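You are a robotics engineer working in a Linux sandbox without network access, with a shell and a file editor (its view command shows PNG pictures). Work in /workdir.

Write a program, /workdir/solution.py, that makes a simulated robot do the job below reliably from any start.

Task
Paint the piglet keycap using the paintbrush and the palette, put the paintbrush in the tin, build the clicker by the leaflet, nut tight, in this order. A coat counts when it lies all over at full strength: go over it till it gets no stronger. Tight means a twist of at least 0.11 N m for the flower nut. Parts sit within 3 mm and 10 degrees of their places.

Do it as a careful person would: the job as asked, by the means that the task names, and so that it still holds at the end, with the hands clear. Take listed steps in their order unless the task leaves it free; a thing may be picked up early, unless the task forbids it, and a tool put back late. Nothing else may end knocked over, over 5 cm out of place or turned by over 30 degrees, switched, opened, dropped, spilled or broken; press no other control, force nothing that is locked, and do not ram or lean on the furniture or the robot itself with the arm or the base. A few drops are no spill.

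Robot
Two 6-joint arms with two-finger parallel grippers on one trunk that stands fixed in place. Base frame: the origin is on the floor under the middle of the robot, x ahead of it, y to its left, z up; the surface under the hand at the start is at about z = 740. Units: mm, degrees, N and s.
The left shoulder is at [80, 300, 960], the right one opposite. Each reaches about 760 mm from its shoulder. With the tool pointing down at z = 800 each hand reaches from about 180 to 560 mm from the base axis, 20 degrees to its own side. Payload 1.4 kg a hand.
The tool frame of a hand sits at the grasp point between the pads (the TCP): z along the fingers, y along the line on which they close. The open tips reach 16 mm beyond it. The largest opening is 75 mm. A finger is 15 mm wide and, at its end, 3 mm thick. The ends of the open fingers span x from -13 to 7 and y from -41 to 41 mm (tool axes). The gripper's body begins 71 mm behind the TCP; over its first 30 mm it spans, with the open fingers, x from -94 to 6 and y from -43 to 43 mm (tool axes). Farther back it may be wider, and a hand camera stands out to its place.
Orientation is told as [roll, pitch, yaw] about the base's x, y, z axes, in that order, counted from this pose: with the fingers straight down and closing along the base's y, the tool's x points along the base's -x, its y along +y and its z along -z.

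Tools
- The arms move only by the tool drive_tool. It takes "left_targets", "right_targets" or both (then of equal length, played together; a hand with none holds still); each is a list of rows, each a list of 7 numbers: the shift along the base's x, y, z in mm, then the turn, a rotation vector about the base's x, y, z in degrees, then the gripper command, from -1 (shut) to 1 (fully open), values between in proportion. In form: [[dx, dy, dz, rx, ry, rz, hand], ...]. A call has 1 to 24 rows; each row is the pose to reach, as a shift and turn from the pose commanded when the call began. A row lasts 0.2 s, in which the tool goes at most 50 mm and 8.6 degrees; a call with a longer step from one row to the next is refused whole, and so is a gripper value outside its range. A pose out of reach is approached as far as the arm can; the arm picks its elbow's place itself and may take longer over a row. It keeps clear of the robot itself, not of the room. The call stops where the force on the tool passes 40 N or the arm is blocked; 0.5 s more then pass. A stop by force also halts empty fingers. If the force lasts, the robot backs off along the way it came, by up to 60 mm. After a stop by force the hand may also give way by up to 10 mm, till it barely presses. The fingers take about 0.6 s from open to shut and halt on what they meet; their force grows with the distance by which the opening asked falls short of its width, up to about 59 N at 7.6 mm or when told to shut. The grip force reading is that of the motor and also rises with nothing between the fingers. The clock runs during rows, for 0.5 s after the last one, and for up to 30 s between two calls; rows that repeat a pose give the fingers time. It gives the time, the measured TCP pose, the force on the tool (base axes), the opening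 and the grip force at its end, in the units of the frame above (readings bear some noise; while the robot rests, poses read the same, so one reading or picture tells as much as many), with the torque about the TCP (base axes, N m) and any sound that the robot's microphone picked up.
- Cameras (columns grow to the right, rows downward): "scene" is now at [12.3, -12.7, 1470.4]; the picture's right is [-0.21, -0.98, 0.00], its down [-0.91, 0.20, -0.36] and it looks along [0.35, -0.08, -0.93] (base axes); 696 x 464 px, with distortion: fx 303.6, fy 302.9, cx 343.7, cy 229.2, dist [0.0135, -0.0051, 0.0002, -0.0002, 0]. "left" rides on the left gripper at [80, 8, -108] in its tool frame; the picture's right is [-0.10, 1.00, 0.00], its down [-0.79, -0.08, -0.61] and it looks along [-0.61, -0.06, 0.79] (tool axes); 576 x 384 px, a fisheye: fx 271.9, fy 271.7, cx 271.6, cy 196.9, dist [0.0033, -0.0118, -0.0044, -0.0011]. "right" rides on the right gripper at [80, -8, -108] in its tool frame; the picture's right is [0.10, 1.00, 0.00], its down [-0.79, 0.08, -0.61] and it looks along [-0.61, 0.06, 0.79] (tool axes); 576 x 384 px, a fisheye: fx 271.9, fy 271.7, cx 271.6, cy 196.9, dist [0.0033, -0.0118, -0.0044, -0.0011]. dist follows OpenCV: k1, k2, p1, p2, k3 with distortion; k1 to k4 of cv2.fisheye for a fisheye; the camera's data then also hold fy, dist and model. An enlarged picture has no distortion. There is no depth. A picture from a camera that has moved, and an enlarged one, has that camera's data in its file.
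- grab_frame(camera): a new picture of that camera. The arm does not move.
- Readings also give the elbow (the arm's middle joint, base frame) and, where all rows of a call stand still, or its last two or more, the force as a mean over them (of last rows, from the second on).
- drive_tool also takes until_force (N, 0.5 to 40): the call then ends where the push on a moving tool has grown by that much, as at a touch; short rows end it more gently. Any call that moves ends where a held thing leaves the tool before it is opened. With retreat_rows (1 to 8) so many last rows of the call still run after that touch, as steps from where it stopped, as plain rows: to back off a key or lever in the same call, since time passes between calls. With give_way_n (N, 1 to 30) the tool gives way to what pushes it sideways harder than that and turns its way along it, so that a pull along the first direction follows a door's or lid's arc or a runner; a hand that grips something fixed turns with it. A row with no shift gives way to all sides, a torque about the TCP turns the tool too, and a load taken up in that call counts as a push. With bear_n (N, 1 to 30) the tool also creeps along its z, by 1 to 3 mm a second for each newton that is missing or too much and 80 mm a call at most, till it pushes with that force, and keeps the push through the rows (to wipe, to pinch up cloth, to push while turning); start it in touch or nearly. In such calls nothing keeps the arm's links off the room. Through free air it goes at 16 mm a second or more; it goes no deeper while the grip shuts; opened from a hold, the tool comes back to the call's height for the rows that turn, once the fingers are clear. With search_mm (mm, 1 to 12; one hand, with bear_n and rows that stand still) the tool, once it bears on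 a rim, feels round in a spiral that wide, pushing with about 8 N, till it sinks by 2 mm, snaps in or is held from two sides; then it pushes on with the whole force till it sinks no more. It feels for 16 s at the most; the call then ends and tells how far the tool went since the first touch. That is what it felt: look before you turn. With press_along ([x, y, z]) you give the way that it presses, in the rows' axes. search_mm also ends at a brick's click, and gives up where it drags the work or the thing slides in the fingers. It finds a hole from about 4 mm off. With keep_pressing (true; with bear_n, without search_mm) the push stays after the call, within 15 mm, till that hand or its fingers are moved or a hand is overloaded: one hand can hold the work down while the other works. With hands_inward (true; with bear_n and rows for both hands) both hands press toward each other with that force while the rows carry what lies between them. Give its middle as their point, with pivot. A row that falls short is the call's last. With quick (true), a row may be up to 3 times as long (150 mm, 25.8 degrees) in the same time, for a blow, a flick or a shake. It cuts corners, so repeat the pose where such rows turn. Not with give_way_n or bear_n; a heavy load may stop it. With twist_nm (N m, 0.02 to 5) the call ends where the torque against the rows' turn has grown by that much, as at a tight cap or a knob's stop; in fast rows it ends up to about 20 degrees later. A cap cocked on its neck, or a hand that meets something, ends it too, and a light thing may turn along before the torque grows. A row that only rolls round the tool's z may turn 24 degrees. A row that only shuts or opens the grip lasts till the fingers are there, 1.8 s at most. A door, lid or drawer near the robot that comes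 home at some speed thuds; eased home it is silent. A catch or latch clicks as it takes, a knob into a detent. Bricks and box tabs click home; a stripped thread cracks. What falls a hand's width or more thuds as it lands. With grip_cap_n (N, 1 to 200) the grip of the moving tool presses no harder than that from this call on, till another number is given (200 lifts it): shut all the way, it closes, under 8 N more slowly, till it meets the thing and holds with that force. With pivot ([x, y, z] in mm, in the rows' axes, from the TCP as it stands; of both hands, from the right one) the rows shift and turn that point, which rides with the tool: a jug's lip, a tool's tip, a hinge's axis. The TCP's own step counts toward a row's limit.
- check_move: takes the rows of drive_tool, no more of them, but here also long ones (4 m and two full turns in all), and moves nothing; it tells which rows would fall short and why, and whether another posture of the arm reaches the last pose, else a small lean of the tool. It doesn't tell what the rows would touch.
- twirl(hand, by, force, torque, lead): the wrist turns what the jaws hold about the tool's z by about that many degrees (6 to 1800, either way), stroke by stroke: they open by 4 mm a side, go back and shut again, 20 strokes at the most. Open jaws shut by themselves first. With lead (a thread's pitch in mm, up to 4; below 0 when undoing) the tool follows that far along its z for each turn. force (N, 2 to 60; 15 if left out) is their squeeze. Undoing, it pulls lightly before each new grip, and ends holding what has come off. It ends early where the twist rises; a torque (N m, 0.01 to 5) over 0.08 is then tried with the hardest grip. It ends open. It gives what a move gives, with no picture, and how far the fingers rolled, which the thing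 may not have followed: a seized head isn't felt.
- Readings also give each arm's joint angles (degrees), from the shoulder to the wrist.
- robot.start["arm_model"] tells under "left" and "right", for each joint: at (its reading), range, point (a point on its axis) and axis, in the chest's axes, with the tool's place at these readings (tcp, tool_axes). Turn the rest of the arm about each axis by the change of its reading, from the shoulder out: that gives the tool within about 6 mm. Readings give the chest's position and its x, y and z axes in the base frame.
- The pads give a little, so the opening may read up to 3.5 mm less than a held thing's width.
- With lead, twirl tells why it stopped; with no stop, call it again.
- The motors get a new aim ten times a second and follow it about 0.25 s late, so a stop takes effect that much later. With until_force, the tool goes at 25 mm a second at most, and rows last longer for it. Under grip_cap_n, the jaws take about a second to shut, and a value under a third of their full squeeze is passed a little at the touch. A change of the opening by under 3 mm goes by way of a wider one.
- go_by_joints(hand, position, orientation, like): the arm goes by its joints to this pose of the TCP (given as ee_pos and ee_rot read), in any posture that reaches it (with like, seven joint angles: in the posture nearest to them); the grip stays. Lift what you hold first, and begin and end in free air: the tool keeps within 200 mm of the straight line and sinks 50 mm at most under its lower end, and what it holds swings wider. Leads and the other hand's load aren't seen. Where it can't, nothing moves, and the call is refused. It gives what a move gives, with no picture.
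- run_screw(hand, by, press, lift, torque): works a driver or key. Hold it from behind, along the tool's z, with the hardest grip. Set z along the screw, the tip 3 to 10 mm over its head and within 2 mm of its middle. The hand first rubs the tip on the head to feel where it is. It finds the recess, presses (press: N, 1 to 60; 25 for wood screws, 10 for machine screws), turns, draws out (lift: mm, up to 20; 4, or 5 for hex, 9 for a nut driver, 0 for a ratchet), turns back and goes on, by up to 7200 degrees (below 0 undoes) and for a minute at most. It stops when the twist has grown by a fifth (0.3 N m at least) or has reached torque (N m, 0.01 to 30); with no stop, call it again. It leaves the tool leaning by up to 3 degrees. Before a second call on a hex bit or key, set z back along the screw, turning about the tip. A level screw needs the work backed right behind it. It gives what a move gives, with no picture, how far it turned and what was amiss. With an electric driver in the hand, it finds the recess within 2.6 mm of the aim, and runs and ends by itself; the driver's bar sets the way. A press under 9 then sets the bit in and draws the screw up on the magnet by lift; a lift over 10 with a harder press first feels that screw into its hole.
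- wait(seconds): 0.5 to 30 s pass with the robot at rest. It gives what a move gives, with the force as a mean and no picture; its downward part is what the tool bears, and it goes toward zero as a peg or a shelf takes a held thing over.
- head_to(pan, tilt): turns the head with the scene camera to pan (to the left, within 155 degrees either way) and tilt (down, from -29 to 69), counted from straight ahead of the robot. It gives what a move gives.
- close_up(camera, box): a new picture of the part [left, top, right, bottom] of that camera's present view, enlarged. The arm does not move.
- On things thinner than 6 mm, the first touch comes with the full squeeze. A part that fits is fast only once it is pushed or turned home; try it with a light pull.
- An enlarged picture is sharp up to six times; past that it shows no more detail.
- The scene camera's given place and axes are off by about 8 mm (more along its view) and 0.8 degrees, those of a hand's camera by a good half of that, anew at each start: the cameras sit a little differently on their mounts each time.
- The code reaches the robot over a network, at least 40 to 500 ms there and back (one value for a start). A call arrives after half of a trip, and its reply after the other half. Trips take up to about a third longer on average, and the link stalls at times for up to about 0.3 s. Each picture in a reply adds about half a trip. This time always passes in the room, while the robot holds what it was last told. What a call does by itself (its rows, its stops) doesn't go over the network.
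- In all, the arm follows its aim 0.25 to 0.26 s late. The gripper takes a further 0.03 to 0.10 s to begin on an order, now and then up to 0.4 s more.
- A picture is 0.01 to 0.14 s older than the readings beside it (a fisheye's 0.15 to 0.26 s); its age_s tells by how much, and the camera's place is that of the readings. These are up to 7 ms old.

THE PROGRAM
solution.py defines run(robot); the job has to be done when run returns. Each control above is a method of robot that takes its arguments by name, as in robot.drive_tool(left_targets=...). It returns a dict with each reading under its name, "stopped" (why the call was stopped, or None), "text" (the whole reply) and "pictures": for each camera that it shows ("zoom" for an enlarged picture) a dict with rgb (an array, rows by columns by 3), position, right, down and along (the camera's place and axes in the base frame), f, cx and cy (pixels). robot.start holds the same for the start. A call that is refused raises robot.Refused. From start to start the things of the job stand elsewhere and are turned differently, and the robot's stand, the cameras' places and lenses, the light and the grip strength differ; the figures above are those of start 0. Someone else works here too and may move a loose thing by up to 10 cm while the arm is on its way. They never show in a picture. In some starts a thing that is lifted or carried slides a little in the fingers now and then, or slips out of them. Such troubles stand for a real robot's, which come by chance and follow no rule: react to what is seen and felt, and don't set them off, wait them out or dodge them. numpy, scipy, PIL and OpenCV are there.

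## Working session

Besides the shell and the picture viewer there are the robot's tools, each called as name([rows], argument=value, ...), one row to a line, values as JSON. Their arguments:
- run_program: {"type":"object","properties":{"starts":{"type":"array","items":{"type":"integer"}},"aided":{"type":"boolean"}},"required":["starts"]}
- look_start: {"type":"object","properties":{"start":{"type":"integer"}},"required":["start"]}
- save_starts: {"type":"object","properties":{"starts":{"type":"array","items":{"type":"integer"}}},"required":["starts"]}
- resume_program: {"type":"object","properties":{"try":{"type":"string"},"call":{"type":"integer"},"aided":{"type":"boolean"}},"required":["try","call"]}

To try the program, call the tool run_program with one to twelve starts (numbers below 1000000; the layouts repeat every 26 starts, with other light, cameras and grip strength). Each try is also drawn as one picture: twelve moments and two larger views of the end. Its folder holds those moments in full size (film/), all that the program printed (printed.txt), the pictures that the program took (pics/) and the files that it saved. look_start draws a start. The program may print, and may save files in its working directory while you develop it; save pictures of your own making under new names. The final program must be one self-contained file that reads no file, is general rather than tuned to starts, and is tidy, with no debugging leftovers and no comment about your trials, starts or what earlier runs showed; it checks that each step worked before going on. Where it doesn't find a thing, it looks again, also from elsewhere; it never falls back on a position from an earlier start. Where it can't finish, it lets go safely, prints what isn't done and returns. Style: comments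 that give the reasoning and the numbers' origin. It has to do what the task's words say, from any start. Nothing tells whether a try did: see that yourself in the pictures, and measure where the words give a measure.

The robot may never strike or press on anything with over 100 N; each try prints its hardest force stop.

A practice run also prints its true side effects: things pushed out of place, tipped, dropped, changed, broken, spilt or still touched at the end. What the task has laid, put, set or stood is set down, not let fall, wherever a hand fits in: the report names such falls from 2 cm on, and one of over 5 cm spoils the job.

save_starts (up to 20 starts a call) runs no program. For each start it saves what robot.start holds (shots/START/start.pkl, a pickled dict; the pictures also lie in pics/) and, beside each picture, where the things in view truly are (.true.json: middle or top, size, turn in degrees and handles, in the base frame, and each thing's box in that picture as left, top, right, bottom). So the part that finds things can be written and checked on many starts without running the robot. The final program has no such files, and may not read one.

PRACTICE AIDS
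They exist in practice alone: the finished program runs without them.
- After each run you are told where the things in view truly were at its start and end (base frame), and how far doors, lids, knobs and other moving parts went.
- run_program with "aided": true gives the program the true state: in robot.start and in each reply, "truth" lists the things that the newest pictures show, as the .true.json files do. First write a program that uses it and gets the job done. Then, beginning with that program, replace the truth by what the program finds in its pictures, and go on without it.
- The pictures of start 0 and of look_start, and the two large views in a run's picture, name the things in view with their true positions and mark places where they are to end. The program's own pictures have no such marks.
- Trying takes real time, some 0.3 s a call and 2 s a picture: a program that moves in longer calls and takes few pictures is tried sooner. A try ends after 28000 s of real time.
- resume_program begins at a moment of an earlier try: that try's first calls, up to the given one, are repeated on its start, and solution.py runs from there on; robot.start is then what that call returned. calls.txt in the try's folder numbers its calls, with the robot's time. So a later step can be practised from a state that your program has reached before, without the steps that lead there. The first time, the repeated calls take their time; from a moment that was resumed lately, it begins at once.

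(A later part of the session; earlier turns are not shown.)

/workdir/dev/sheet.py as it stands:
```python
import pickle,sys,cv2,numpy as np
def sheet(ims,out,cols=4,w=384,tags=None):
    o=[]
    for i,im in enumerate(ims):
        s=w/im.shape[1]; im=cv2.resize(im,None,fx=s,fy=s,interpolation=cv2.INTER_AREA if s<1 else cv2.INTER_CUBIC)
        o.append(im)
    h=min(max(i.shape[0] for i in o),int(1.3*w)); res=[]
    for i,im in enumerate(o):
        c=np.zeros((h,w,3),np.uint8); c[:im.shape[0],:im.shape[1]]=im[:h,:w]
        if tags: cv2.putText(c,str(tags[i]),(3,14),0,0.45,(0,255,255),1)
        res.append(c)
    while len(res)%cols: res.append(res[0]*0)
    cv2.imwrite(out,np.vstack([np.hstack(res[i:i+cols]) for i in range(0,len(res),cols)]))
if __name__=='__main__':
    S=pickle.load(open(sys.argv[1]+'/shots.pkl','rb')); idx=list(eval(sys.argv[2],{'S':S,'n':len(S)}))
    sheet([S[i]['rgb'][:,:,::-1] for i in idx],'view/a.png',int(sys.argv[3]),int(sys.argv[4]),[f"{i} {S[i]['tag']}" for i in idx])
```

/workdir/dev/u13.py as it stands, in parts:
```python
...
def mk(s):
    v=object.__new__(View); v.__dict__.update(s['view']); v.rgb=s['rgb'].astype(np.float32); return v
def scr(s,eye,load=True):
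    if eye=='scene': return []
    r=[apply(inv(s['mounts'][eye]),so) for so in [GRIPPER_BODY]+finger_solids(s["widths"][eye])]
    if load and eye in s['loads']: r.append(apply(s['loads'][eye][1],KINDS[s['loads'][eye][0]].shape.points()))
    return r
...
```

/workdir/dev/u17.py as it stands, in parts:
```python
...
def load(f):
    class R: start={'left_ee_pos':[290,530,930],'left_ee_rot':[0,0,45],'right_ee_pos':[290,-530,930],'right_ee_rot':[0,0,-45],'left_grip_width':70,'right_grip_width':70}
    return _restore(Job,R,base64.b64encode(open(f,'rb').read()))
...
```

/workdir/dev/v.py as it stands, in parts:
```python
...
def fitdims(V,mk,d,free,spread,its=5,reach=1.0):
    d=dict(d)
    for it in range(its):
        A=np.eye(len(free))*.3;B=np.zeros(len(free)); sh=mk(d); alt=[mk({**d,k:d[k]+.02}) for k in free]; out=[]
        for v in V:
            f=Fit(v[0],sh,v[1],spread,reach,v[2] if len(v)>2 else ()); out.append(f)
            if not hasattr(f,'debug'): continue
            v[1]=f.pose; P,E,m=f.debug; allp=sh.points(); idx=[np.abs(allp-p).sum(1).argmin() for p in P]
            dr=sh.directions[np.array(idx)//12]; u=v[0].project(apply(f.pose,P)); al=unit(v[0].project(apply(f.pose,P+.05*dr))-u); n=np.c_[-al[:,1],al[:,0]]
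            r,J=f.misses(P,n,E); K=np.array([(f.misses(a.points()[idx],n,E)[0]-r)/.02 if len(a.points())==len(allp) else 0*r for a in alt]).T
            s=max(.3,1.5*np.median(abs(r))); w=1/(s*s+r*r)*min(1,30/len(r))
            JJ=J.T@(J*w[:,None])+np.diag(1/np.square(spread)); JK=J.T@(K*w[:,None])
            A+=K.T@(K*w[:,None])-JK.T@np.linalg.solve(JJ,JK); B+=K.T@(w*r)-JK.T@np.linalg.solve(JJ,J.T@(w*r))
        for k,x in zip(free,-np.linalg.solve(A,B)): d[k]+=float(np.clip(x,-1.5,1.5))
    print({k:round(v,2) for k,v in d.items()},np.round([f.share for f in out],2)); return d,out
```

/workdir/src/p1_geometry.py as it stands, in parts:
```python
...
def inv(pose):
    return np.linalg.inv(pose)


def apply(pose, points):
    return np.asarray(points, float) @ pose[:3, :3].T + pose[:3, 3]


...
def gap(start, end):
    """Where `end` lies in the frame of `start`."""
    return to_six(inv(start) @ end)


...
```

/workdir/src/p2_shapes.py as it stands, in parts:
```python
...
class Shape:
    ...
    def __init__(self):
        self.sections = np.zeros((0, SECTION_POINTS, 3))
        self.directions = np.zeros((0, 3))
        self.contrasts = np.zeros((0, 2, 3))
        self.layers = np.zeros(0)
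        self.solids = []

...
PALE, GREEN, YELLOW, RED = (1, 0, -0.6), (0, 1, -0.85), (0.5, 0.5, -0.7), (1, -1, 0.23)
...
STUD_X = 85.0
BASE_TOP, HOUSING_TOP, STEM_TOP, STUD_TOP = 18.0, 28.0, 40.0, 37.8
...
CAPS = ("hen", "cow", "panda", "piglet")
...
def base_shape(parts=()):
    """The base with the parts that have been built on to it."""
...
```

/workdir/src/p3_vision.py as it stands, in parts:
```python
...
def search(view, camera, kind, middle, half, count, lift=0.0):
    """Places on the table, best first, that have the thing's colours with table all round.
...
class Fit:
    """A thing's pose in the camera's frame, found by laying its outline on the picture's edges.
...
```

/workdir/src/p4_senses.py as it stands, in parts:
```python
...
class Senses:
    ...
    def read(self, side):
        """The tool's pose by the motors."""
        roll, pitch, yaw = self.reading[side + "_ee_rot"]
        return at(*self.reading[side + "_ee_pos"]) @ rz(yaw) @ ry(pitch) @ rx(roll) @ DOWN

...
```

View /workdir/view/a.png

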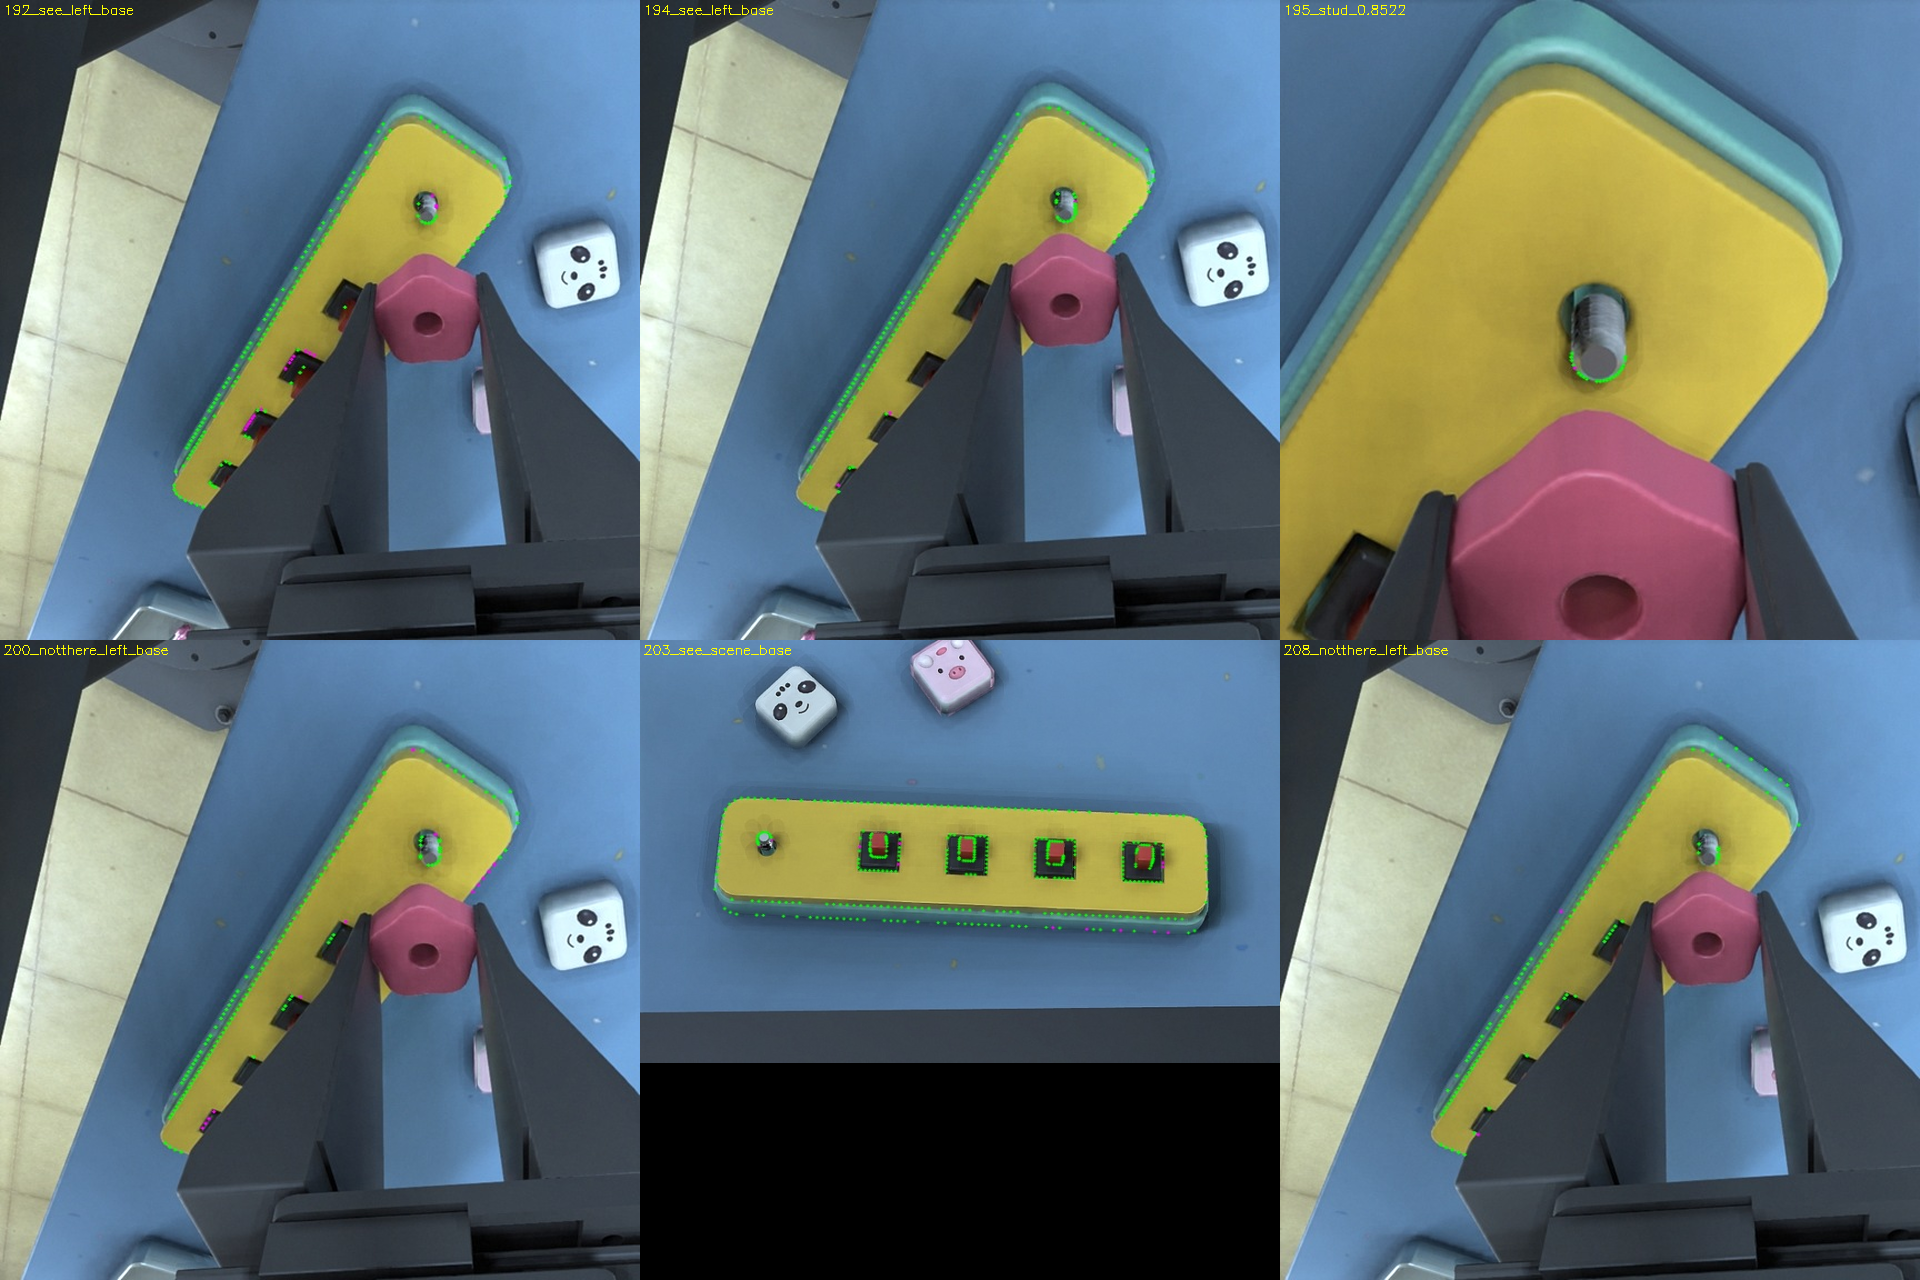

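```bash
cd /workdir; for d in runs/05[348]_start*; do echo -n "$(basename $d): "; awk '/STEP put the nut on/{f=1} /STEP tighten/{f=0} f' $d/log.txt | grep -E 'peck|height|part left nut|truth nut' | python3 -c "
import sys,re
out=[]
for l in sys.stdin:
    n=[float(x) for x in re.findall(r'-?\d+\.?\d*(?:e-?\d+)?',l.split(']',1)[1])]
    if 'peck' in l: out.append('p(%.1f,%.1f,%.1f)'%tuple(n[2:5]))
    elif 'height' in l: out.append('H%.1f'%n[2])
    elif 'part' in l: out.append('part z%+.1f'%n[4])
    elif 'truth' in l and out and out[-1][0] in 'Hp': out.append('T%d'%(n[5]-740))
print(' '.join(out))"; done
```

```text
053_start0: 
053_start13: p(0.9,-0.8,34.4) H34.4 T35 part z-0.7 T33
053_start15: p(0.2,-0.6,33.6) H34.0 T33 part z+1.1 T33
053_start3: p(1.4,-1.9,37.4) p(3.3,-1.5,37.1) p(2.5,-1.3,37.3) p(2.5,-1.8,37.3) p(1.5,-1.7,37.2) p(1.7,-2.8,37.0) T42 p(1.8,-2.5,36.8) p(2.6,-2.1,37.1) p(2.6,-1.7,36.5) p(-1.4,1.9,32.1) H31.9 T33 part z-0.6 T33
053_start5: p(0.5,-0.0,34.7) H34.7 T37 part z-1.2 T33
053_start6: p(0.6,-2.5,37.2) p(0.8,-2.3,37.2) p(0.3,-1.1,37.3) p(-0.5,-1.2,37.1) p(0.2,-2.9,37.4) p(0.6,-3.2,37.5) T43 p(-0.0,0.6,31.9) H32.0 T33 part z-0.6 T33
054_start0: 
054_start17: p(2.2,0.1,36.9) p(0.7,0.5,34.4) H34.8 T35 part z+0.6 T33
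054_start2: p(0.3,0.0,32.1) H32.8 T33 part z+0.6 T33
054_start23: p(-0.3,0.3,36.4) p(2.6,-3.0,36.8) p(-0.6,1.7,32.7) H32.9 T33 part z-0.2 T33
054_start24: p(-0.0,0.0,32.9) H32.7 T33 part z+0.5 T33
054_start4: p(-0.2,-0.1,33.2) H33.7 T33 part z+0.7 T33
054_start7: p(8.8,-2.0,50.4) p(8.7,-1.5,50.6) p(8.3,-1.3,50.3) p(7.7,-1.1,49.9) p(7.5,-1.5,50.9) p(7.4,-1.2,50.5) T43 p(0.1,-0.3,32.1) H32.2 T33 part z-0.3 T33
054_start8: p(0.3,0.3,32.1) H32.7 T33 part z+0.4 T33
058_start0: p(-0.6,-0.4,36.9) p(0.9,-0.9,37.0) p(-0.3,1.0,36.9) p(-0.1,1.1,36.8) p(0.9,-0.2,32.3) H32.6 T33 part z-0.0 T33
058_start1: p(-0.2,0.4,32.9) H33.1 T33 part z+0.8 T33
058_start11: p(-0.9,-0.1,32.5) H32.6 T33 part z-0.1 T33
058_start12: p(-0.5,0.1,32.7) H33.0 T33 part z+0.2 T33
058_start14: p(0.2,-1.0,35.5) p(1.4,-1.4,35.8) p(0.1,0.7,34.9) H35.5 T37 p(-0.6,0.9,32.9) H32.8 T34 part z+0.2 T33
058_start16: p(0.5,-0.5,31.9) H32.1 T33 part z-0.8 T33
058_start18: p(-0.1,0.7,35.6) p(1.2,0.2,37.3) p(1.0,1.1,37.3) p(0.8,-0.1,37.0) p(-1.2,1.2,40.0) p(0.1,-0.5,37.1) T39 p(0.2,0.6,34.8) H35.0 T33 part z+2.5 T33
058_start19: p(0.9,0.7,32.6) H32.8 T33 part z+0.7 T33
058_start20: p(0.8,0.8,33.6) H33.6 T33 part z+1.1 T33
058_start22: p(0.1,0.4,33.3) H33.2 T33 part z+1.2 T33
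058_start4: p(0.3,-0.3,32.5) H32.7 T33 part z+0.1 T33
058_start9: p(-0.3,0.3,32.9) H33.0 T33 part z+0.5 T33
```

```bash
cd /workdir; python3 - <<'EOF'
import glob,re,numpy as np,collections
S=collections.defaultdict(list)
for d in sorted(glob.glob('runs/058_start*')):
    step=''
    for l in open(d+'/log.txt'):
        if 'STEP' in l: step=l.split('STEP')[1].strip()
        m=re.search(r'\] see (\w+) (\w+) share ([\d.]+) seen ([\d.]+) chi (\d+)',l)
        if m:
            st=step if m[2]=='base' else ''
            st=re.sub(r'calibrate.*','cal',st)
            S[(m[2] if m[2] not in('hen','cow','panda') else 'cap','scene' if m[1]=='scene' else 'hand',st)].append((float(m[3]),int(m[5])))
        if 'not there' in l: print(d[5:],step,l.strip()[:120])
for k,v in sorted(S.items()):
    v=np.array(v); print(k,len(v),'share min/5%/med',v[:,0].min(),np.percentile(v[:,0],5).round(2),np.median(v[:,0]).round(2),'chi med/95/max',np.median(v[:,1]),np.percentile(v[:,1],95).round(),v[:,1].max())
EOF
```

```text
058_start0 calibrate the right arm [52 65] not there right cover 0.46 153 [1.24 0.8  1.04 0.11 0.13 0.44] #50
058_start1 calibrate the right arm [41 41] not there right cover 0.00 0 [0.79 2.03 2.25 0.26 0.3  0.42] #41
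058_start11 calibrate the right arm [48 59] not there right cover 0.00 0 [0.95 1.55 1.44 0.15 0.14 0.36] #46
058_start11 put the nut on [437 862] not there left nut 0.39 41 [2.05 1.9  1.14 0.32 0.33 0.94] #190
058_start12 paint the piglet's first wall [56 69] not there left piglet 0.00 0 [2.06 1.51 1.36 0.23 0.34 0.61] #50
058_start14 calibrate the left arm [26 22] not there left palette 0.00 0 [1.14 0.76 1.62 0.17 0.18 0.35] #31
058_start14 paint the piglet's first wall [51 58] not there left piglet 0.29 56 [1.9  2.42 1.25 0.49 0.4  0.61] #47
058_start14 paint the piglet's first wall [56 61] not there left piglet 0.05 9 [0.82 1.11 0.6  0.33 0.25 0.39] #50
058_start16 calibrate the right arm [44 53] not there right palette 0.00 0 [0.84 1.22 1.6  0.32 0.26 0.38] #44
058_start16 calibrate the right arm [53 62] not there right cover 0.00 0 [0.9  1.28 0.99 0.16 0.11 0.37] #51
058_start18 calibrate the left arm [19 22] not there left cover 0.52 12 [1.35 1.2  2.59 0.49 0.32 0.4 ] #26
058_start18 calibrate the right arm [36 51] not there right cover 0.88 15 [1.27 1.14 2.78 0.47 0.4  0.42] #37
058_start18 calibrate the right arm [47 68] not there right base 0.50 206 [1.02 1.32 1.19 0.17 0.15 0.36] #45
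058_start18 calibrate the right arm [48 68] not there right cover 0.00 0 [1.08 2.22 1.76 0.18 0.16 0.38] #46
058_start18 paint the piglet's first wall [53 84] not there left piglet 0.00 0 [2.07 2.21 2.14 0.38 0.38 0.58] #47
058_start18 put the nut on [457 917] not there left base 0.41 143 [3.25 3.31 0.43 0.18 0.14 2.05] #196
058_start18 put the nut on [462 920] not there left base 0.48 122 [0.64 0.6  0.46 0.18 0.14 0.34] #200
058_start18 put the nut on [469 933] not there left base 0.49 129 [0.88 0.87 0.6  0.17 0.15 0.39] #204
058_start18 put the nut on [474 937] not there left base 0.43 110 [0.62 0.57 0.47 0.15 0.12 0.33] #208
058_start20 calibrate the left arm [31 36] not there left base 0.47 190 [1.38 1.03 1.55 0.24 0.18 0.37] #34
058_start20 calibrate the left arm [32 36] not there left palette 0.00 0 [0.93 2.41 2.69 0.2  0.24 0.38] #35
058_start20 calibrate the right arm [38 47] not there right palette 0.90 9 [1.25 2.1  2.72 0.36 0.49 0.57] #39
058_start20 calibrate the right arm [43 54] not there right cover 0.32 102 [1.98 1.22 2.79 0.43 0.26 0.48] #43
058_start20 click the piglet on [714 1371] not there left piglet 0.00 0 [2.44 1.52 0.99 0.24 0.37 0.52] #263
058_start22 put the nut on [447 805] not there left nut 0.00 0 [2.34 1.41 1.56 0.23 0.4  0.9 ] #199
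058_start22 put the nut on [463 823] not there left base 0.47 124 [0.55 0.6  0.48 0.17 0.14 0.33] #207
058_start4 calibrate the left arm [23 22] not there left palette 0.40 88 [1.16 1.49 2.17 0.31 0.32 0.38] #29
058_start4 calibrate the right arm [39 43] not there right cover 0.00 0 [1.06 0.96 0.88 0.16 0.13 0.37] #40
058_start9 click the panda on [643 1380] not there left panda 0.00 0 [0.77 0.61 0.44 0.15 0.17 0.34] #242
('base', 'hand', 'cal') 61 share min/5%/med 0.53 0.58 0.77 chi med/95/max 4.0 13.0 17.0
('base', 'hand', 'click the cow on') 24 share min/5%/med 0.69 0.71 0.78 chi med/95/max 4.0 9.0 12.0
('base', 'hand', 'click the hen on') 34 share min/5%/med 0.65 0.68 0.77 chi med/95/max 6.0 17.0 17.0
('base', 'hand', 'click the panda on') 24 share min/5%/med 0.69 0.72 0.86 chi med/95/max 3.5 10.0 15.0
('base', 'hand', 'click the piglet on') 26 share min/5%/med 0.62 0.67 0.86 chi med/95/max 2.0 6.0 8.0
('base', 'hand', 'make room to build') 30 share min/5%/med 0.71 0.72 0.78 chi med/95/max 2.5 8.0 8.0
('base', 'hand', 'put the cover on') 24 share min/5%/med 0.65 0.66 0.76 chi med/95/max 5.0 13.0 17.0
('base', 'hand', 'put the nut on') 27 share min/5%/med 0.5 0.52 0.58 chi med/95/max 3.0 40.0 47.0
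('base', 'hand', 'tighten the nut') 36 share min/5%/med 0.6 0.65 0.7 chi med/95/max 6.0 12.0 15.0
('base', 'scene', 'look over the table') 12 share min/5%/med 0.67 0.7 0.8 chi med/95/max 1.5 3.0 4.0
('base', 'scene', 'put the nut on') 1 share min/5%/med 0.63 0.63 0.63 chi med/95/max 14.0 14.0 14.0
('brush', 'hand', '') 24 share min/5%/med 0.63 0.68 0.75 chi med/95/max 3.0 13.0 14.0
('brush', 'scene', '') 12 share min/5%/med 0.66 0.67 0.76 chi med/95/max 1.0 2.0 3.0
('cap', 'hand', '') 112 share min/5%/med 0.64 0.68 0.82 chi med/95/max 2.0 7.0 14.0
('cap', 'scene', '') 37 share min/5%/med 0.64 0.69 0.81 chi med/95/max 7.0 17.0 13083.0
('cover', 'hand', '') 83 share min/5%/med 0.59 0.67 0.86 chi med/95/max 3.0 11.0 18.0
('cover', 'scene', '') 12 share min/5%/med 0.84 0.86 0.92 chi med/95/max 4.0 14.0 15.0
('leaflet', 'scene', '') 12 share min/5%/med 0.77 0.77 0.84 chi med/95/max 8.0 12.0 13.0
('nut', 'hand', '') 25 share min/5%/med 0.8 0.82 0.91 chi med/95/max 5.0 12.0 3674.0
('nut', 'scene', '') 12 share min/5%/med 0.88 0.88 0.96 chi med/95/max 1.0 4.0 4.0
('palette', 'hand', '') 105 share min/5%/med 0.66 0.71 0.86 chi med/95/max 2.0 10.0 25.0
('palette', 'scene', '') 12 share min/5%/med 0.86 0.87 0.92 chi med/95/max 1.0 2.0 3.0
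('piglet', 'hand', '') 193 share min/5%/med 0.76 0.8 0.9 chi med/95/max 2.0 11.0 2254.0
('piglet', 'scene', '') 13 share min/5%/med 0.76 0.78 0.89 chi med/95/max 4.0 19065.0 47647.0
('tin', 'hand', '') 12 share min/5%/med 0.89 0.91 0.95 chi med/95/max 5.0 13.0 14.0
('tin', 'scene', '') 12 share min/5%/med 0.55 0.75 0.95 chi med/95/max 7.5 15.0 17.0
```

```bash
cd /workdir/dev; cat u35.py; sed -n 1,30p u13.py; ls -la ../runs/058_start18/ | head -40
```

```text
from u13 import *
import re
old=nut_shape(); old.contrasts[:80]=(1,-.5,-.2); new=nut_shape()
R={}
for d in sorted(glob.glob('/workdir/runs/054_*')):
    S=pickle.load(open(d+'/sights.pkl','rb')); log={int(m[1]):l for l in open(d+'/log.txt') if (m:=re.search(r'#(\d+)',l))}
    for s in S:
        a=s['a']
        if s['pose'] is None or len(a)<3 or str(a[2])!='nut' or a[0]=='candidate': continue
        v=mk(s); sc=scr(s,a[1],False)
        f=[Fit(v,sh,s['pose'],np.array((2,2,2,3,3,3.)),3,sc) for sh in (old,new)]
        R.setdefault((a[0],a[1]=='scene'),[]).append([f[0].share,f[1].share,*np.abs(gap(f[0].pose,f[1].pose))])
        if a[0]=='in hand' and min(f[0].share,f[1].share)<.75: print(d[14:],s['n'],f[0].share,f[1].share,gap(f[0].pose,f[1].pose))
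for k,v in R.items(): v=np.array(v); print(k,len(v),'mean',v.mean(0),'min',v.min(0)[:2])
from v import *
def mk(s):
    v=object.__new__(View); v.__dict__.update(s['view']); v.rgb=s['rgb'].astype(np.float32); return v
def scr(s,eye,load=True):
    if eye=='scene': return []
    r=[apply(inv(s['mounts'][eye]),so) for so in [GRIPPER_BODY]+finger_solids(s["widths"][eye])]
    if load and eye in s['loads']: r.append(apply(s['loads'][eye][1],KINDS[s['loads'][eye][0]].shape.points()))
    return r
if __name__=='__main__':
  S=pickle.load(open('/workdir/runs/041_start25/sights.pkl','rb'))
  for s in S:
    a=s['a']; n=s['n']
    if s['pose'] is None or n>70: continue
    if a[2]=='base':
        parts=['cover','nut']+list(CAPS[:sum(n>k for k in (26,34,42))])
        f=Fit(mk(s),base_shape(parts),s['pose'],np.array((3,3,3,1,1,3)),3,scr(s,a[1]))
    elif a[2] in CAPS:
        f=Fit(mk(s),cap_shape(a[2],QUARTERS if a[2]=='piglet' else ()),s['pose'],np.array((2,2,2,3,3,3)),3,scr(s,a[1],False))
    else: continue
    print(n,a,round(f.share,2),f.count,gap(s['pose'],f.pose))
total 223016
drwxr-xr-x  5 agent agent      4096 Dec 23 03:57 .
drwxr-xr-x 96 agent agent      4096 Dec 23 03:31 ..
-rw-r--r--  1 agent agent     18130 Jan  1  1970 calls.txt
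drwxr-xr-x  2 agent agent     20480 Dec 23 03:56 dbg
drwxr-xr-x  2 agent agent      4096 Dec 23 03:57 film
-rw-r--r--  1 agent agent   1265489 Jan  1  1970 film.png
-rw-r--r--  1 agent agent    368347 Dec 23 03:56 keep_0.pkl
-rw-r--r--  1 agent agent    368347 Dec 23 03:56 keep_1.pkl
-rw-r--r--  1 agent agent    138209 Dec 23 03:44 keep_10.pkl
-rw-r--r--  1 agent agent    138376 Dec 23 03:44 keep_11.pkl
-rw-r--r--  1 agent agent    138380 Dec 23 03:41 keep_12.pkl
-rw-r--r--  1 agent agent    138383 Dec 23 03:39 keep_13.pkl
-rw-r--r--  1 agent agent    137869 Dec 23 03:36 keep_14.pkl
-rw-r--r--  1 agent agent     51943 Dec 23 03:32 keep_15.pkl
-rw-r--r--  1 agent agent     51943 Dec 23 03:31 keep_16.pkl
-rw-r--r--  1 agent agent     51943 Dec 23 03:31 keep_17.pkl
-rw-r--r--  1 agent agent    389395 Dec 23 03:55 keep_2.pkl
-rw-r--r--  1 agent agent    410440 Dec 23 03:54 keep_3.pkl
-rw-r--r--  1 agent agent    431509 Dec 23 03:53 keep_4.pkl
-rw-r--r--  1 agent agent    452557 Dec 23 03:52 keep_5.pkl
-rw-r--r--  1 agent agent    452522 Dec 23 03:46 keep_6.pkl
-rw-r--r--  1 agent agent    455148 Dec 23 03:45 keep_7.pkl
-rw-r--r--  1 agent agent    138046 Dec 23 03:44 keep_8.pkl
-rw-r--r--  1 agent agent    138046 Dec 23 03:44 keep_9.pkl
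-rw-r--r--  1 agent agent    158758 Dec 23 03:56 log.txt
drwxr-xr-x  2 agent agent     20480 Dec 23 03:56 pics
-rw-r--r--  1 agent agent       157 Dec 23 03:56 printed.txt
-rw-r--r--  1 agent agent 222249012 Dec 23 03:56 sights.pkl
-rw-r--r--  1 agent agent    121309 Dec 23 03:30 solution.py
```

```bash
cd /workdir/dev; df -h /workdir | tail -1; cat v.py | head; cat > u36.py <<'EOF'
from u13 import *
import re
from multiprocessing import Pool
def variant(parts,kind):
    s=base_shape(parts)
    if kind=='all': return s
    green=(s.contrasts[:,0]==GREEN).all(1)
    stem=(s.layers==3)
    keep=~green if kind=='nogreen' else ~green&~stem
    for k in ('sections','directions','contrasts','layers'): setattr(s,k,getattr(s,k)[keep])
    return s
def one(d):
    S=pickle.load(open(d+'/sights.pkl','rb')); step={}; st=''
    for l in open(d+'/log.txt'):
        if 'STEP' in l: st=l.split('STEP')[1].strip()
        if m:=re.search(r'#(\d+)',l): step[int(m[1])]=st
    out=[]
    studs={s['n']:s for s in S if s['a'][0]=='stud'}
    for s in S:
        a=s['a']
        if s['pose'] is None or len(a)<3 or a[0] not in('see','not there') or str(a[2])!='base' or a[1]=='scene': continue
        st=step[s['n']]
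        if st=='put the nut on': parts=['cover']
        elif st=='tighten the nut': parts=['cover','nut']
        elif st.startswith('click'): parts=['cover','nut']+list(CAPS[:CAPS.index(st.split()[2])])
        else: continue
        guess=inv(s['cams'][a[1]])@s['places']['base']
        row=[]
        for kind in ('all','nogreen','nostem'):
            f=Fit(mk(s),variant(parts,kind),guess,np.array((4,4,2.5,1,1,4.)),3,scr(s,a[1]))
            g=gap(guess,f.pose); sd=np.sqrt(np.diag(f.covariance))
            e=[np.nan]*2
            if s['n']+1 in studs:
                t=studs[s['n']+1]; P=(STUD_X,0,STUD_TOP)
                a_,b_=apply(t['pose'],P),apply(f.pose,P); e=(b_/b_[2]-a_/a_[2])[:2]*a_[2]
            row.append([f.share,f.count,*g[2:5],*sd[:3],*e])
        out.append((st.split()[0],d[14:],s['n'],np.array(row)))
    return out
if __name__=='__main__':
    with Pool(4) as p: R=sum(p.map(one,sorted(glob.glob('/workdir/runs/058_*'))),[])
    for st in ('put','tighten','click'):
        v=np.array([r[3] for r in R if r[0]==st]); print(st,len(v))
        for i,k in enumerate(('all','nogreen','nostem')):
            print('  ',k,'share min/med',v[:,i,0].min().round(2),np.median(v[:,i,0]).round(2),'count min',v[:,i,1].min(),'mean z,rx,ry',v[:,i,2:5].mean(0),'rms',np.sqrt((v[:,i,2:5]**2).mean(0)),'sd',v[:,i,5:8].mean(0),'stud rms',np.sqrt(np.nanmean(v[:,i,8:]**2,0)) if st=='put' else '')
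EOF
OMP_NUM_THREADS=1 python3 u36.py
```

```text
/dev/vda        252G   14G   68G  17% /
import sys,glob,pickle,time,os
sys.path.insert(0,'/workdir/dev')
from sheet import sheet
for f in sorted(glob.glob('/workdir/src/p*.py')): exec(compile(open(f).read(),f,'exec'))
np.set_printoptions(precision=2,suppress=True,linewidth=200)
TN={'base':'clicker base','cover':'clicker cover','nut':'flower nut','brush':'paintbrush','tin':'tin','palette':'palette','leaflet':'leaflet',**{a:a+' keycap' for a in CAPS}}
def tpose(truth,n):
    t=truth[TN[n]]; T=on_table(*t['centre'][:2],t['yaw']+(90 if n in('brush','leaflet') else 0))
    return T@at(-96,0,0) if n=='leaflet' else T
def draw(fit,sc=1):
put 32
   all share min/med 0.13 0.58 count min 29.0 mean z,rx,ry [-0.04 -0.19  0.12] rms [1.   0.78 0.36] sd [0.26 0.21 0.41] stud rms [0.48 0.64]
   nogreen share min/med 0.09 0.69 count min 15.0 mean z,rx,ry [-0.09 -0.26  0.14] rms [0.9  0.75 0.34] sd [0.32 0.28 0.45] stud rms [0.43 0.65]
   nostem share min/med 0.09 0.67 count min 15.0 mean z,rx,ry [-0.1  -0.02  0.17] rms [0.94 0.55 0.36] sd [0.3  0.28 0.43] stud rms [0.55 0.68]
tighten 36
   all share min/med 0.1 0.69 count min 22.0 mean z,rx,ry [ 1.07 -0.34 -0.11] rms [2.   0.63 0.38] sd [0.29 0.19 0.28] stud rms 
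   nogreen share min/med 0.15 0.72 count min 28.0 mean z,rx,ry [ 1.11 -0.41 -0.13] rms [2.1  0.68 0.38] sd [0.32 0.19 0.29] stud rms 
   nostem share min/med 0.2 0.79 count min 27.0 mean z,rx,ry [ 0.94  0.12 -0.08] rms [2.05 0.5  0.33] sd [0.28 0.23 0.29] stud rms 
click 108
   all share min/med 0.19 0.78 count min 45.0 mean z,rx,ry [ 0.7  -0.27  0.03] rms [1.12 0.56 0.38] sd [0.28 0.3  0.44] stud rms 
   nogreen share min/med 0.19 0.79 count min 45.0 mean z,rx,ry [ 0.74 -0.29  0.02] rms [1.19 0.59 0.39] sd [0.29 0.3  0.44] stud rms 
   nostem share min/med 0.21 0.86 count min 33.0 mean z,rx,ry [ 0.74 -0.05  0.09] rms [1.18 0.18 0.37] sd [0.32 0.36 0.44] stud rms 
```

```bash
cd /workdir; grep -h "pressed" runs/058_start*/log.txt | awk '{print $5}' | sort | uniq -c; grep "pressed.*False" runs/058_start*/log.txt; grep -h "pressed.*True" runs/058_start*/log.txt | awk '{printf "%s ",$6}'; echo; for d in runs/058_start*; do echo -n "$(basename $d): "; grep -E "\] stroke" $d/log.txt | tail -4 | awk '{printf "[%s left %s %s %s] ",$4,$5,$6,$7}'; echo; done; for d in runs/058_start*; do echo -n "$(basename $d): "; awk '/\] coat/{l=$0;n++} /KEEP 1[1-4]/{sub(/.*coat/,"",l); printf "%d%s\n      ", n,l; n=0}' $d/log.txt; echo; done
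```

```text
      6 False
     48 True
runs/058_start0/log.txt:[613 1246] pressed hen False 36.77 
runs/058_start0/log.txt:[709 1416] pressed piglet False 34.91 
runs/058_start12/log.txt:[595 1137] pressed hen False 36.13 
runs/058_start20/log.txt:[594 1160] pressed hen False 37.09 
runs/058_start20/log.txt:[604 1175] pressed hen False 36.50 
runs/058_start20/log.txt:[617 1197] pressed hen False 36.25 
30.26 30.83 29.09 28.29 29.86 30.24 29.94 29.41 31.33 30.07 29.56 29.24 29.39 30.56 29.63 29.32 29.85 31.38 30.89 28.50 30.11 30.32 29.97 29.21 30.53 30.78 30.60 30.25 29.51 29.98 29.94 28.43 29.97 30.24 29.91 28.93 30.34 29.66 30.46 29.34 31.24 29.57 29.64 28.54 30.25 31.95 30.17 29.02 
058_start0: [11 left 0.93 False 158.75] [12 left 0.33 False 159.06] [13 left 0.25 True 124.75] [14 left -0.51 True 1.42] 
058_start1: [11 left 0.90 False 159.02] [12 left 0.42 False 158.83] [13 left -0.15 True 129.53] [14 left -0.70 True 0.14] 
058_start11: [11 left 1.22 False 159.21] [12 left 0.53 False 159.60] [13 left 0.14 True 130.29] [14 left -0.15 True 0.87] 
058_start12: [11 left 1.98 False 159.12] [12 left 0.82 False 158.81] [13 left 0.26 True 131.28] [14 left 0.09 True 0.91] 
058_start14: [11 left 0.81 False 159.25] [12 left 0.15 False 159.45] [13 left -0.15 True 124.63] [14 left 0.83 True 0.86] 
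058_start16: [11 left 0.78 False 159.17] [12 left 0.13 False 158.56] [13 left -0.38 True 130.45] [14 left -0.53 True 2.49] 
058_start18: [16 left 0.38 False 119.04] [17 left 0.25 False 119.15] [18 left -0.43 True 63.14] [19 left -0.57 True 1.44] 
058_start19: [11 left 0.95 False 159.42] [12 left 0.34 False 159.33] [13 left 0.44 True 122.10] [14 left -0.11 True 0.85] 
058_start20: [11 left 0.66 False 158.86] [12 left 0.43 False 158.96] [13 left 0.46 True 130.93] [14 left -0.38 True 0.85] 
058_start22: [18 left 0.51 False 109.26] [19 left 0.01 False 107.22] [20 left -0.27 True 0.73] [21 left -0.07 True 0.63] 
058_start4: [11 left 1.05 False 158.80] [12 left 0.32 False 158.90] [13 left -0.08 True 132.40] [14 left 0.37 True 0.74] 
058_start9: [11 left 0.78 False 158.99] [12 left 1.17 False 159.39] [13 left -0.07 True 121.98] [14 left 0.39 True 5.79] 
058_start0: 8 [147 161 158 145] [183 174 170 148] 2 
      9 [154 160 167 144] [200 194 180 154] 2 
      8 [158 158 159 144] [205 202 180 163] 2 
      9 [152 162 167 146] [210 197 177 160] 2 
      
058_start1: 9 [151 164 162 148] [183 173 170 153] 2 
      7 [158 163 169 151] [210 195 177 163] 2 
      8 [166 163 159 155] [207 197 176 164] 2 
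      7 [164 162 169 149] [201 189 177 156] 2 
      
058_start11: 9 [150 167 161 155] [197 186 182 160] 2 
      7 [160 167 175 159] [224 211 186 165] 2 
      9 [170 164 165 160] [216 208 180 167] 2 
      7 [166 161 170 148] [204 189 176 157] 2 
      
058_start12: 7 [147 162 160 149] [182 171 163 142] 2 
      10 [155 162 171 155] [209 188 164 146] 2 
      7 [161 159 162 152] [204 193 166 152] 2 
      8 [159 160 169 150] [199 187 174 149] 2 
      
058_start14: 9 [157 165 170 151] [209 198 179 157] 2 
      9 [150 163 159 146] [183 175 175 149] 2 
      9 [161 159 161 152] [207 202 180 158] 2 
      8 [160 164 169 147] [201 194 183 153] 2 
      
058_start16: 12 [157 163 167 149] [203 196 188 161] 2 
      15 [160 160 160 153] [210 204 186 170] 2 
      12 [151 161 158 147] [185 177 177 154] 2 
      10 [160 168 174 155] [210 199 183 163] 2 
      
058_start18: 7 [160 159 160 150] [210 205 186 166] 2 
      10 [147 161 160 144] [187 180 182 155] 2 
      6 [153 163 167 152] [212 204 188 166] 2 
      11 [158 162 167 146] [203 196 184 156] 2 
      
058_start19: 11 [158 166 168 154] [210 194 173 157] 2 
      11 [151 164 156 148] [185 174 168 148] 2 
      10 [166 158 158 154] [207 199 174 159] 2 
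      8 [163 163 166 149] [201 190 176 152] 2 
      
058_start20: 8 [157 163 167 154] [211 190 174 157] 2 
      8 [162 159 160 153] [206 195 173 159] 2 
      11 [149 160 155 150] [180 168 169 149] 2 
      10 [164 165 165 150] [196 184 174 155] 2 
      
058_start22: 9 [157 161 168 147] [201 194 187 156] 2 
      8 [148 159 160 147] [187 177 175 149] 2 
      11 [177 196 200 191] [193 190 176 161] 2 
      9 [163 161 163 154] [207 200 181 161] 2 
      
058_start4: 10 [153 166 171 154] [210 202 180 157] 2 
      8 [160 163 168 154] [210 207 184 162] 2 
      9 [149 168 163 152] [181 178 173 149] 2 
      9 [160 167 175 152] [201 197 184 153] 2 
      
058_start9: 10 [150 161 158 147] [183 177 178 152] 2 
      9 [156 162 170 155] [215 202 184 163] 2 
      12 [165 161 161 154] [210 204 184 164] 2 
      7 [163 160 167 149] [203 196 185 157] 2 
      
```

```bash
cd /workdir; cat > dev/u37.py <<'EOF'
import glob,re,numpy as np
np.set_printoptions(precision=1,suppress=True,linewidth=200)
SX=dict(zip(("hen","cow","panda","piglet"),(-78,-40,-2,36)))
def nums(l): return [float(x) for x in re.findall(r'-?\d+\.?\d*(?:e-?\d+)?',l)]
import sys
rows=[]
for d in sorted(glob.glob('/workdir/runs/'+sys.argv[1])):
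    L=open(d+'/log.txt').read().split('\n')
    for i,l in enumerate(L):
        m=re.search(r'\] hover (hen|cow|panda|piglet) (.*)',l)
        if m:
            est=nums(m[2]); c=nums(L[i+1].split('truth')[1])[:4]; b=nums(L[i+2].split('truth')[1])[:4]
            a=np.radians(b[3]); R=np.array([[np.cos(a),np.sin(a)],[-np.sin(a),np.cos(a)]])
            t=R@(np.array(c[:2])-b[:2])-(SX[m[1]],0)
            h=next(x for x in L[i:] if '] height' in x); p=next(x for x in L[i:] if '] pressed' in x)
            hh=nums(h.split('height')[1])
            rows.append((d[14:],m[1],est[:2],t,hh[:3],'True' in p,b[3]))
for r in rows:
    if not r[5] or r[1]=='hen': print(r[0],r[1],'est',np.array(r[2]),'true',r[3],'at press est',np.array(r[4]),r[5],r[6])
for a in SX:
    e=np.array([r[3]-r[2] for r in rows if r[1]==a]); p=np.array([r[4][:2] for r in rows if r[1]==a and r[5]]); print(a,'true-est mean',e.mean(0),'sd',e.std(0),'| est when clicked',p.mean(0),p.std(0))
EOF
python3 dev/u37.py '058*'
```

```text
058_start0 hen est [-0.1  0.1] true [ 1.3 -0.6] at press est [ 1.2 -1.4 36.8] False 59.0
058_start0 hen est [0.3 0.4] true [0.8 0.3] at press est [-0.5 -0.3 30.3] True 59.0
058_start0 piglet est [-0.6 -0.7] true [-2.7 -1. ] at press est [-1.8 -1.4 34.9] False 59.0
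058_start1 hen est [ 0.1 -0.1] true [0.2 0.6] at press est [-0.6  0.2 29.9] True 118.0
058_start11 hen est [0.4 0.4] true [1.3 0.8] at press est [-0.9  0.5 31.3] True 60.0
058_start12 hen est [-2.1 -3. ] true [-2.5 -3.3] at press est [-1.8 -1.3 36.1] False 102.0
058_start12 hen est [-0.5 -0.2] true [-0.1 -1.8] at press est [ 0.   0.6 29.4] True 102.0
058_start14 hen est [-0.5 -0.2] true [-0.5 -0.7] at press est [ 0.6  0.2 29.9] True -45.0
058_start16 hen est [-0.4 -0. ] true [-1.7  0.3] at press est [-0.1 -0.6 30.1] True 110.0
058_start18 hen est [ 0.5 -0.2] true [-0.1 -1.5] at press est [-0.   0.5 30.5] True 86.0
058_start19 hen est [0.7 1. ] true [-1.2  1.4] at press est [ 1.2 -0.3 29.5] True 44.0
058_start20 hen est [-0.3  0.1] true [-3.1 -0.2] at press est [-3.7 -1.2 37.1] False 87.0
058_start20 hen est [-0.4  0.4] true [-2.1 -0.2] at press est [-3.6 -0.7 36.5] False 87.0
058_start20 hen est [-2.9  0.1] true [-6.3  2.6] at press est [-7.3 -0.8 36.2] False 87.0
058_start20 hen est [ 2.5 -0.4] true [ 0.9 -0. ] at press est [ 2.1  0.1 30. ] True 87.0
058_start22 hen est [-0.1 -0. ] true [1.8 1. ] at press est [-1.5 -0.2 30.3] True -106.0
058_start4 hen est [ 0.3 -0.4] true [-1.4  0.1] at press est [ 0.5 -0.1 31.2] True 59.0
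058_start9 hen est [0.4 0.1] true [ 0.5 -0.3] at press est [ 0.1  0.3 30.2] True -60.0
hen true-est mean [-0.6  0. ] sd [1.4 0.9] | est when clicked [0.1 0.1] [0.9 0.4]
cow true-est mean [-0.3  0.2] sd [1.  0.8] | est when clicked [ 0.1 -0.1] [0.7 0.5]
panda true-est mean [-0.3  0.1] sd [0.4 0.7] | est when clicked [-0.  0.] [0.6 0.6]
piglet true-est mean [-0.8 -0.1] sd [1.  0.8] | est when clicked [0.3 0.2] [0.9 0.8]
```

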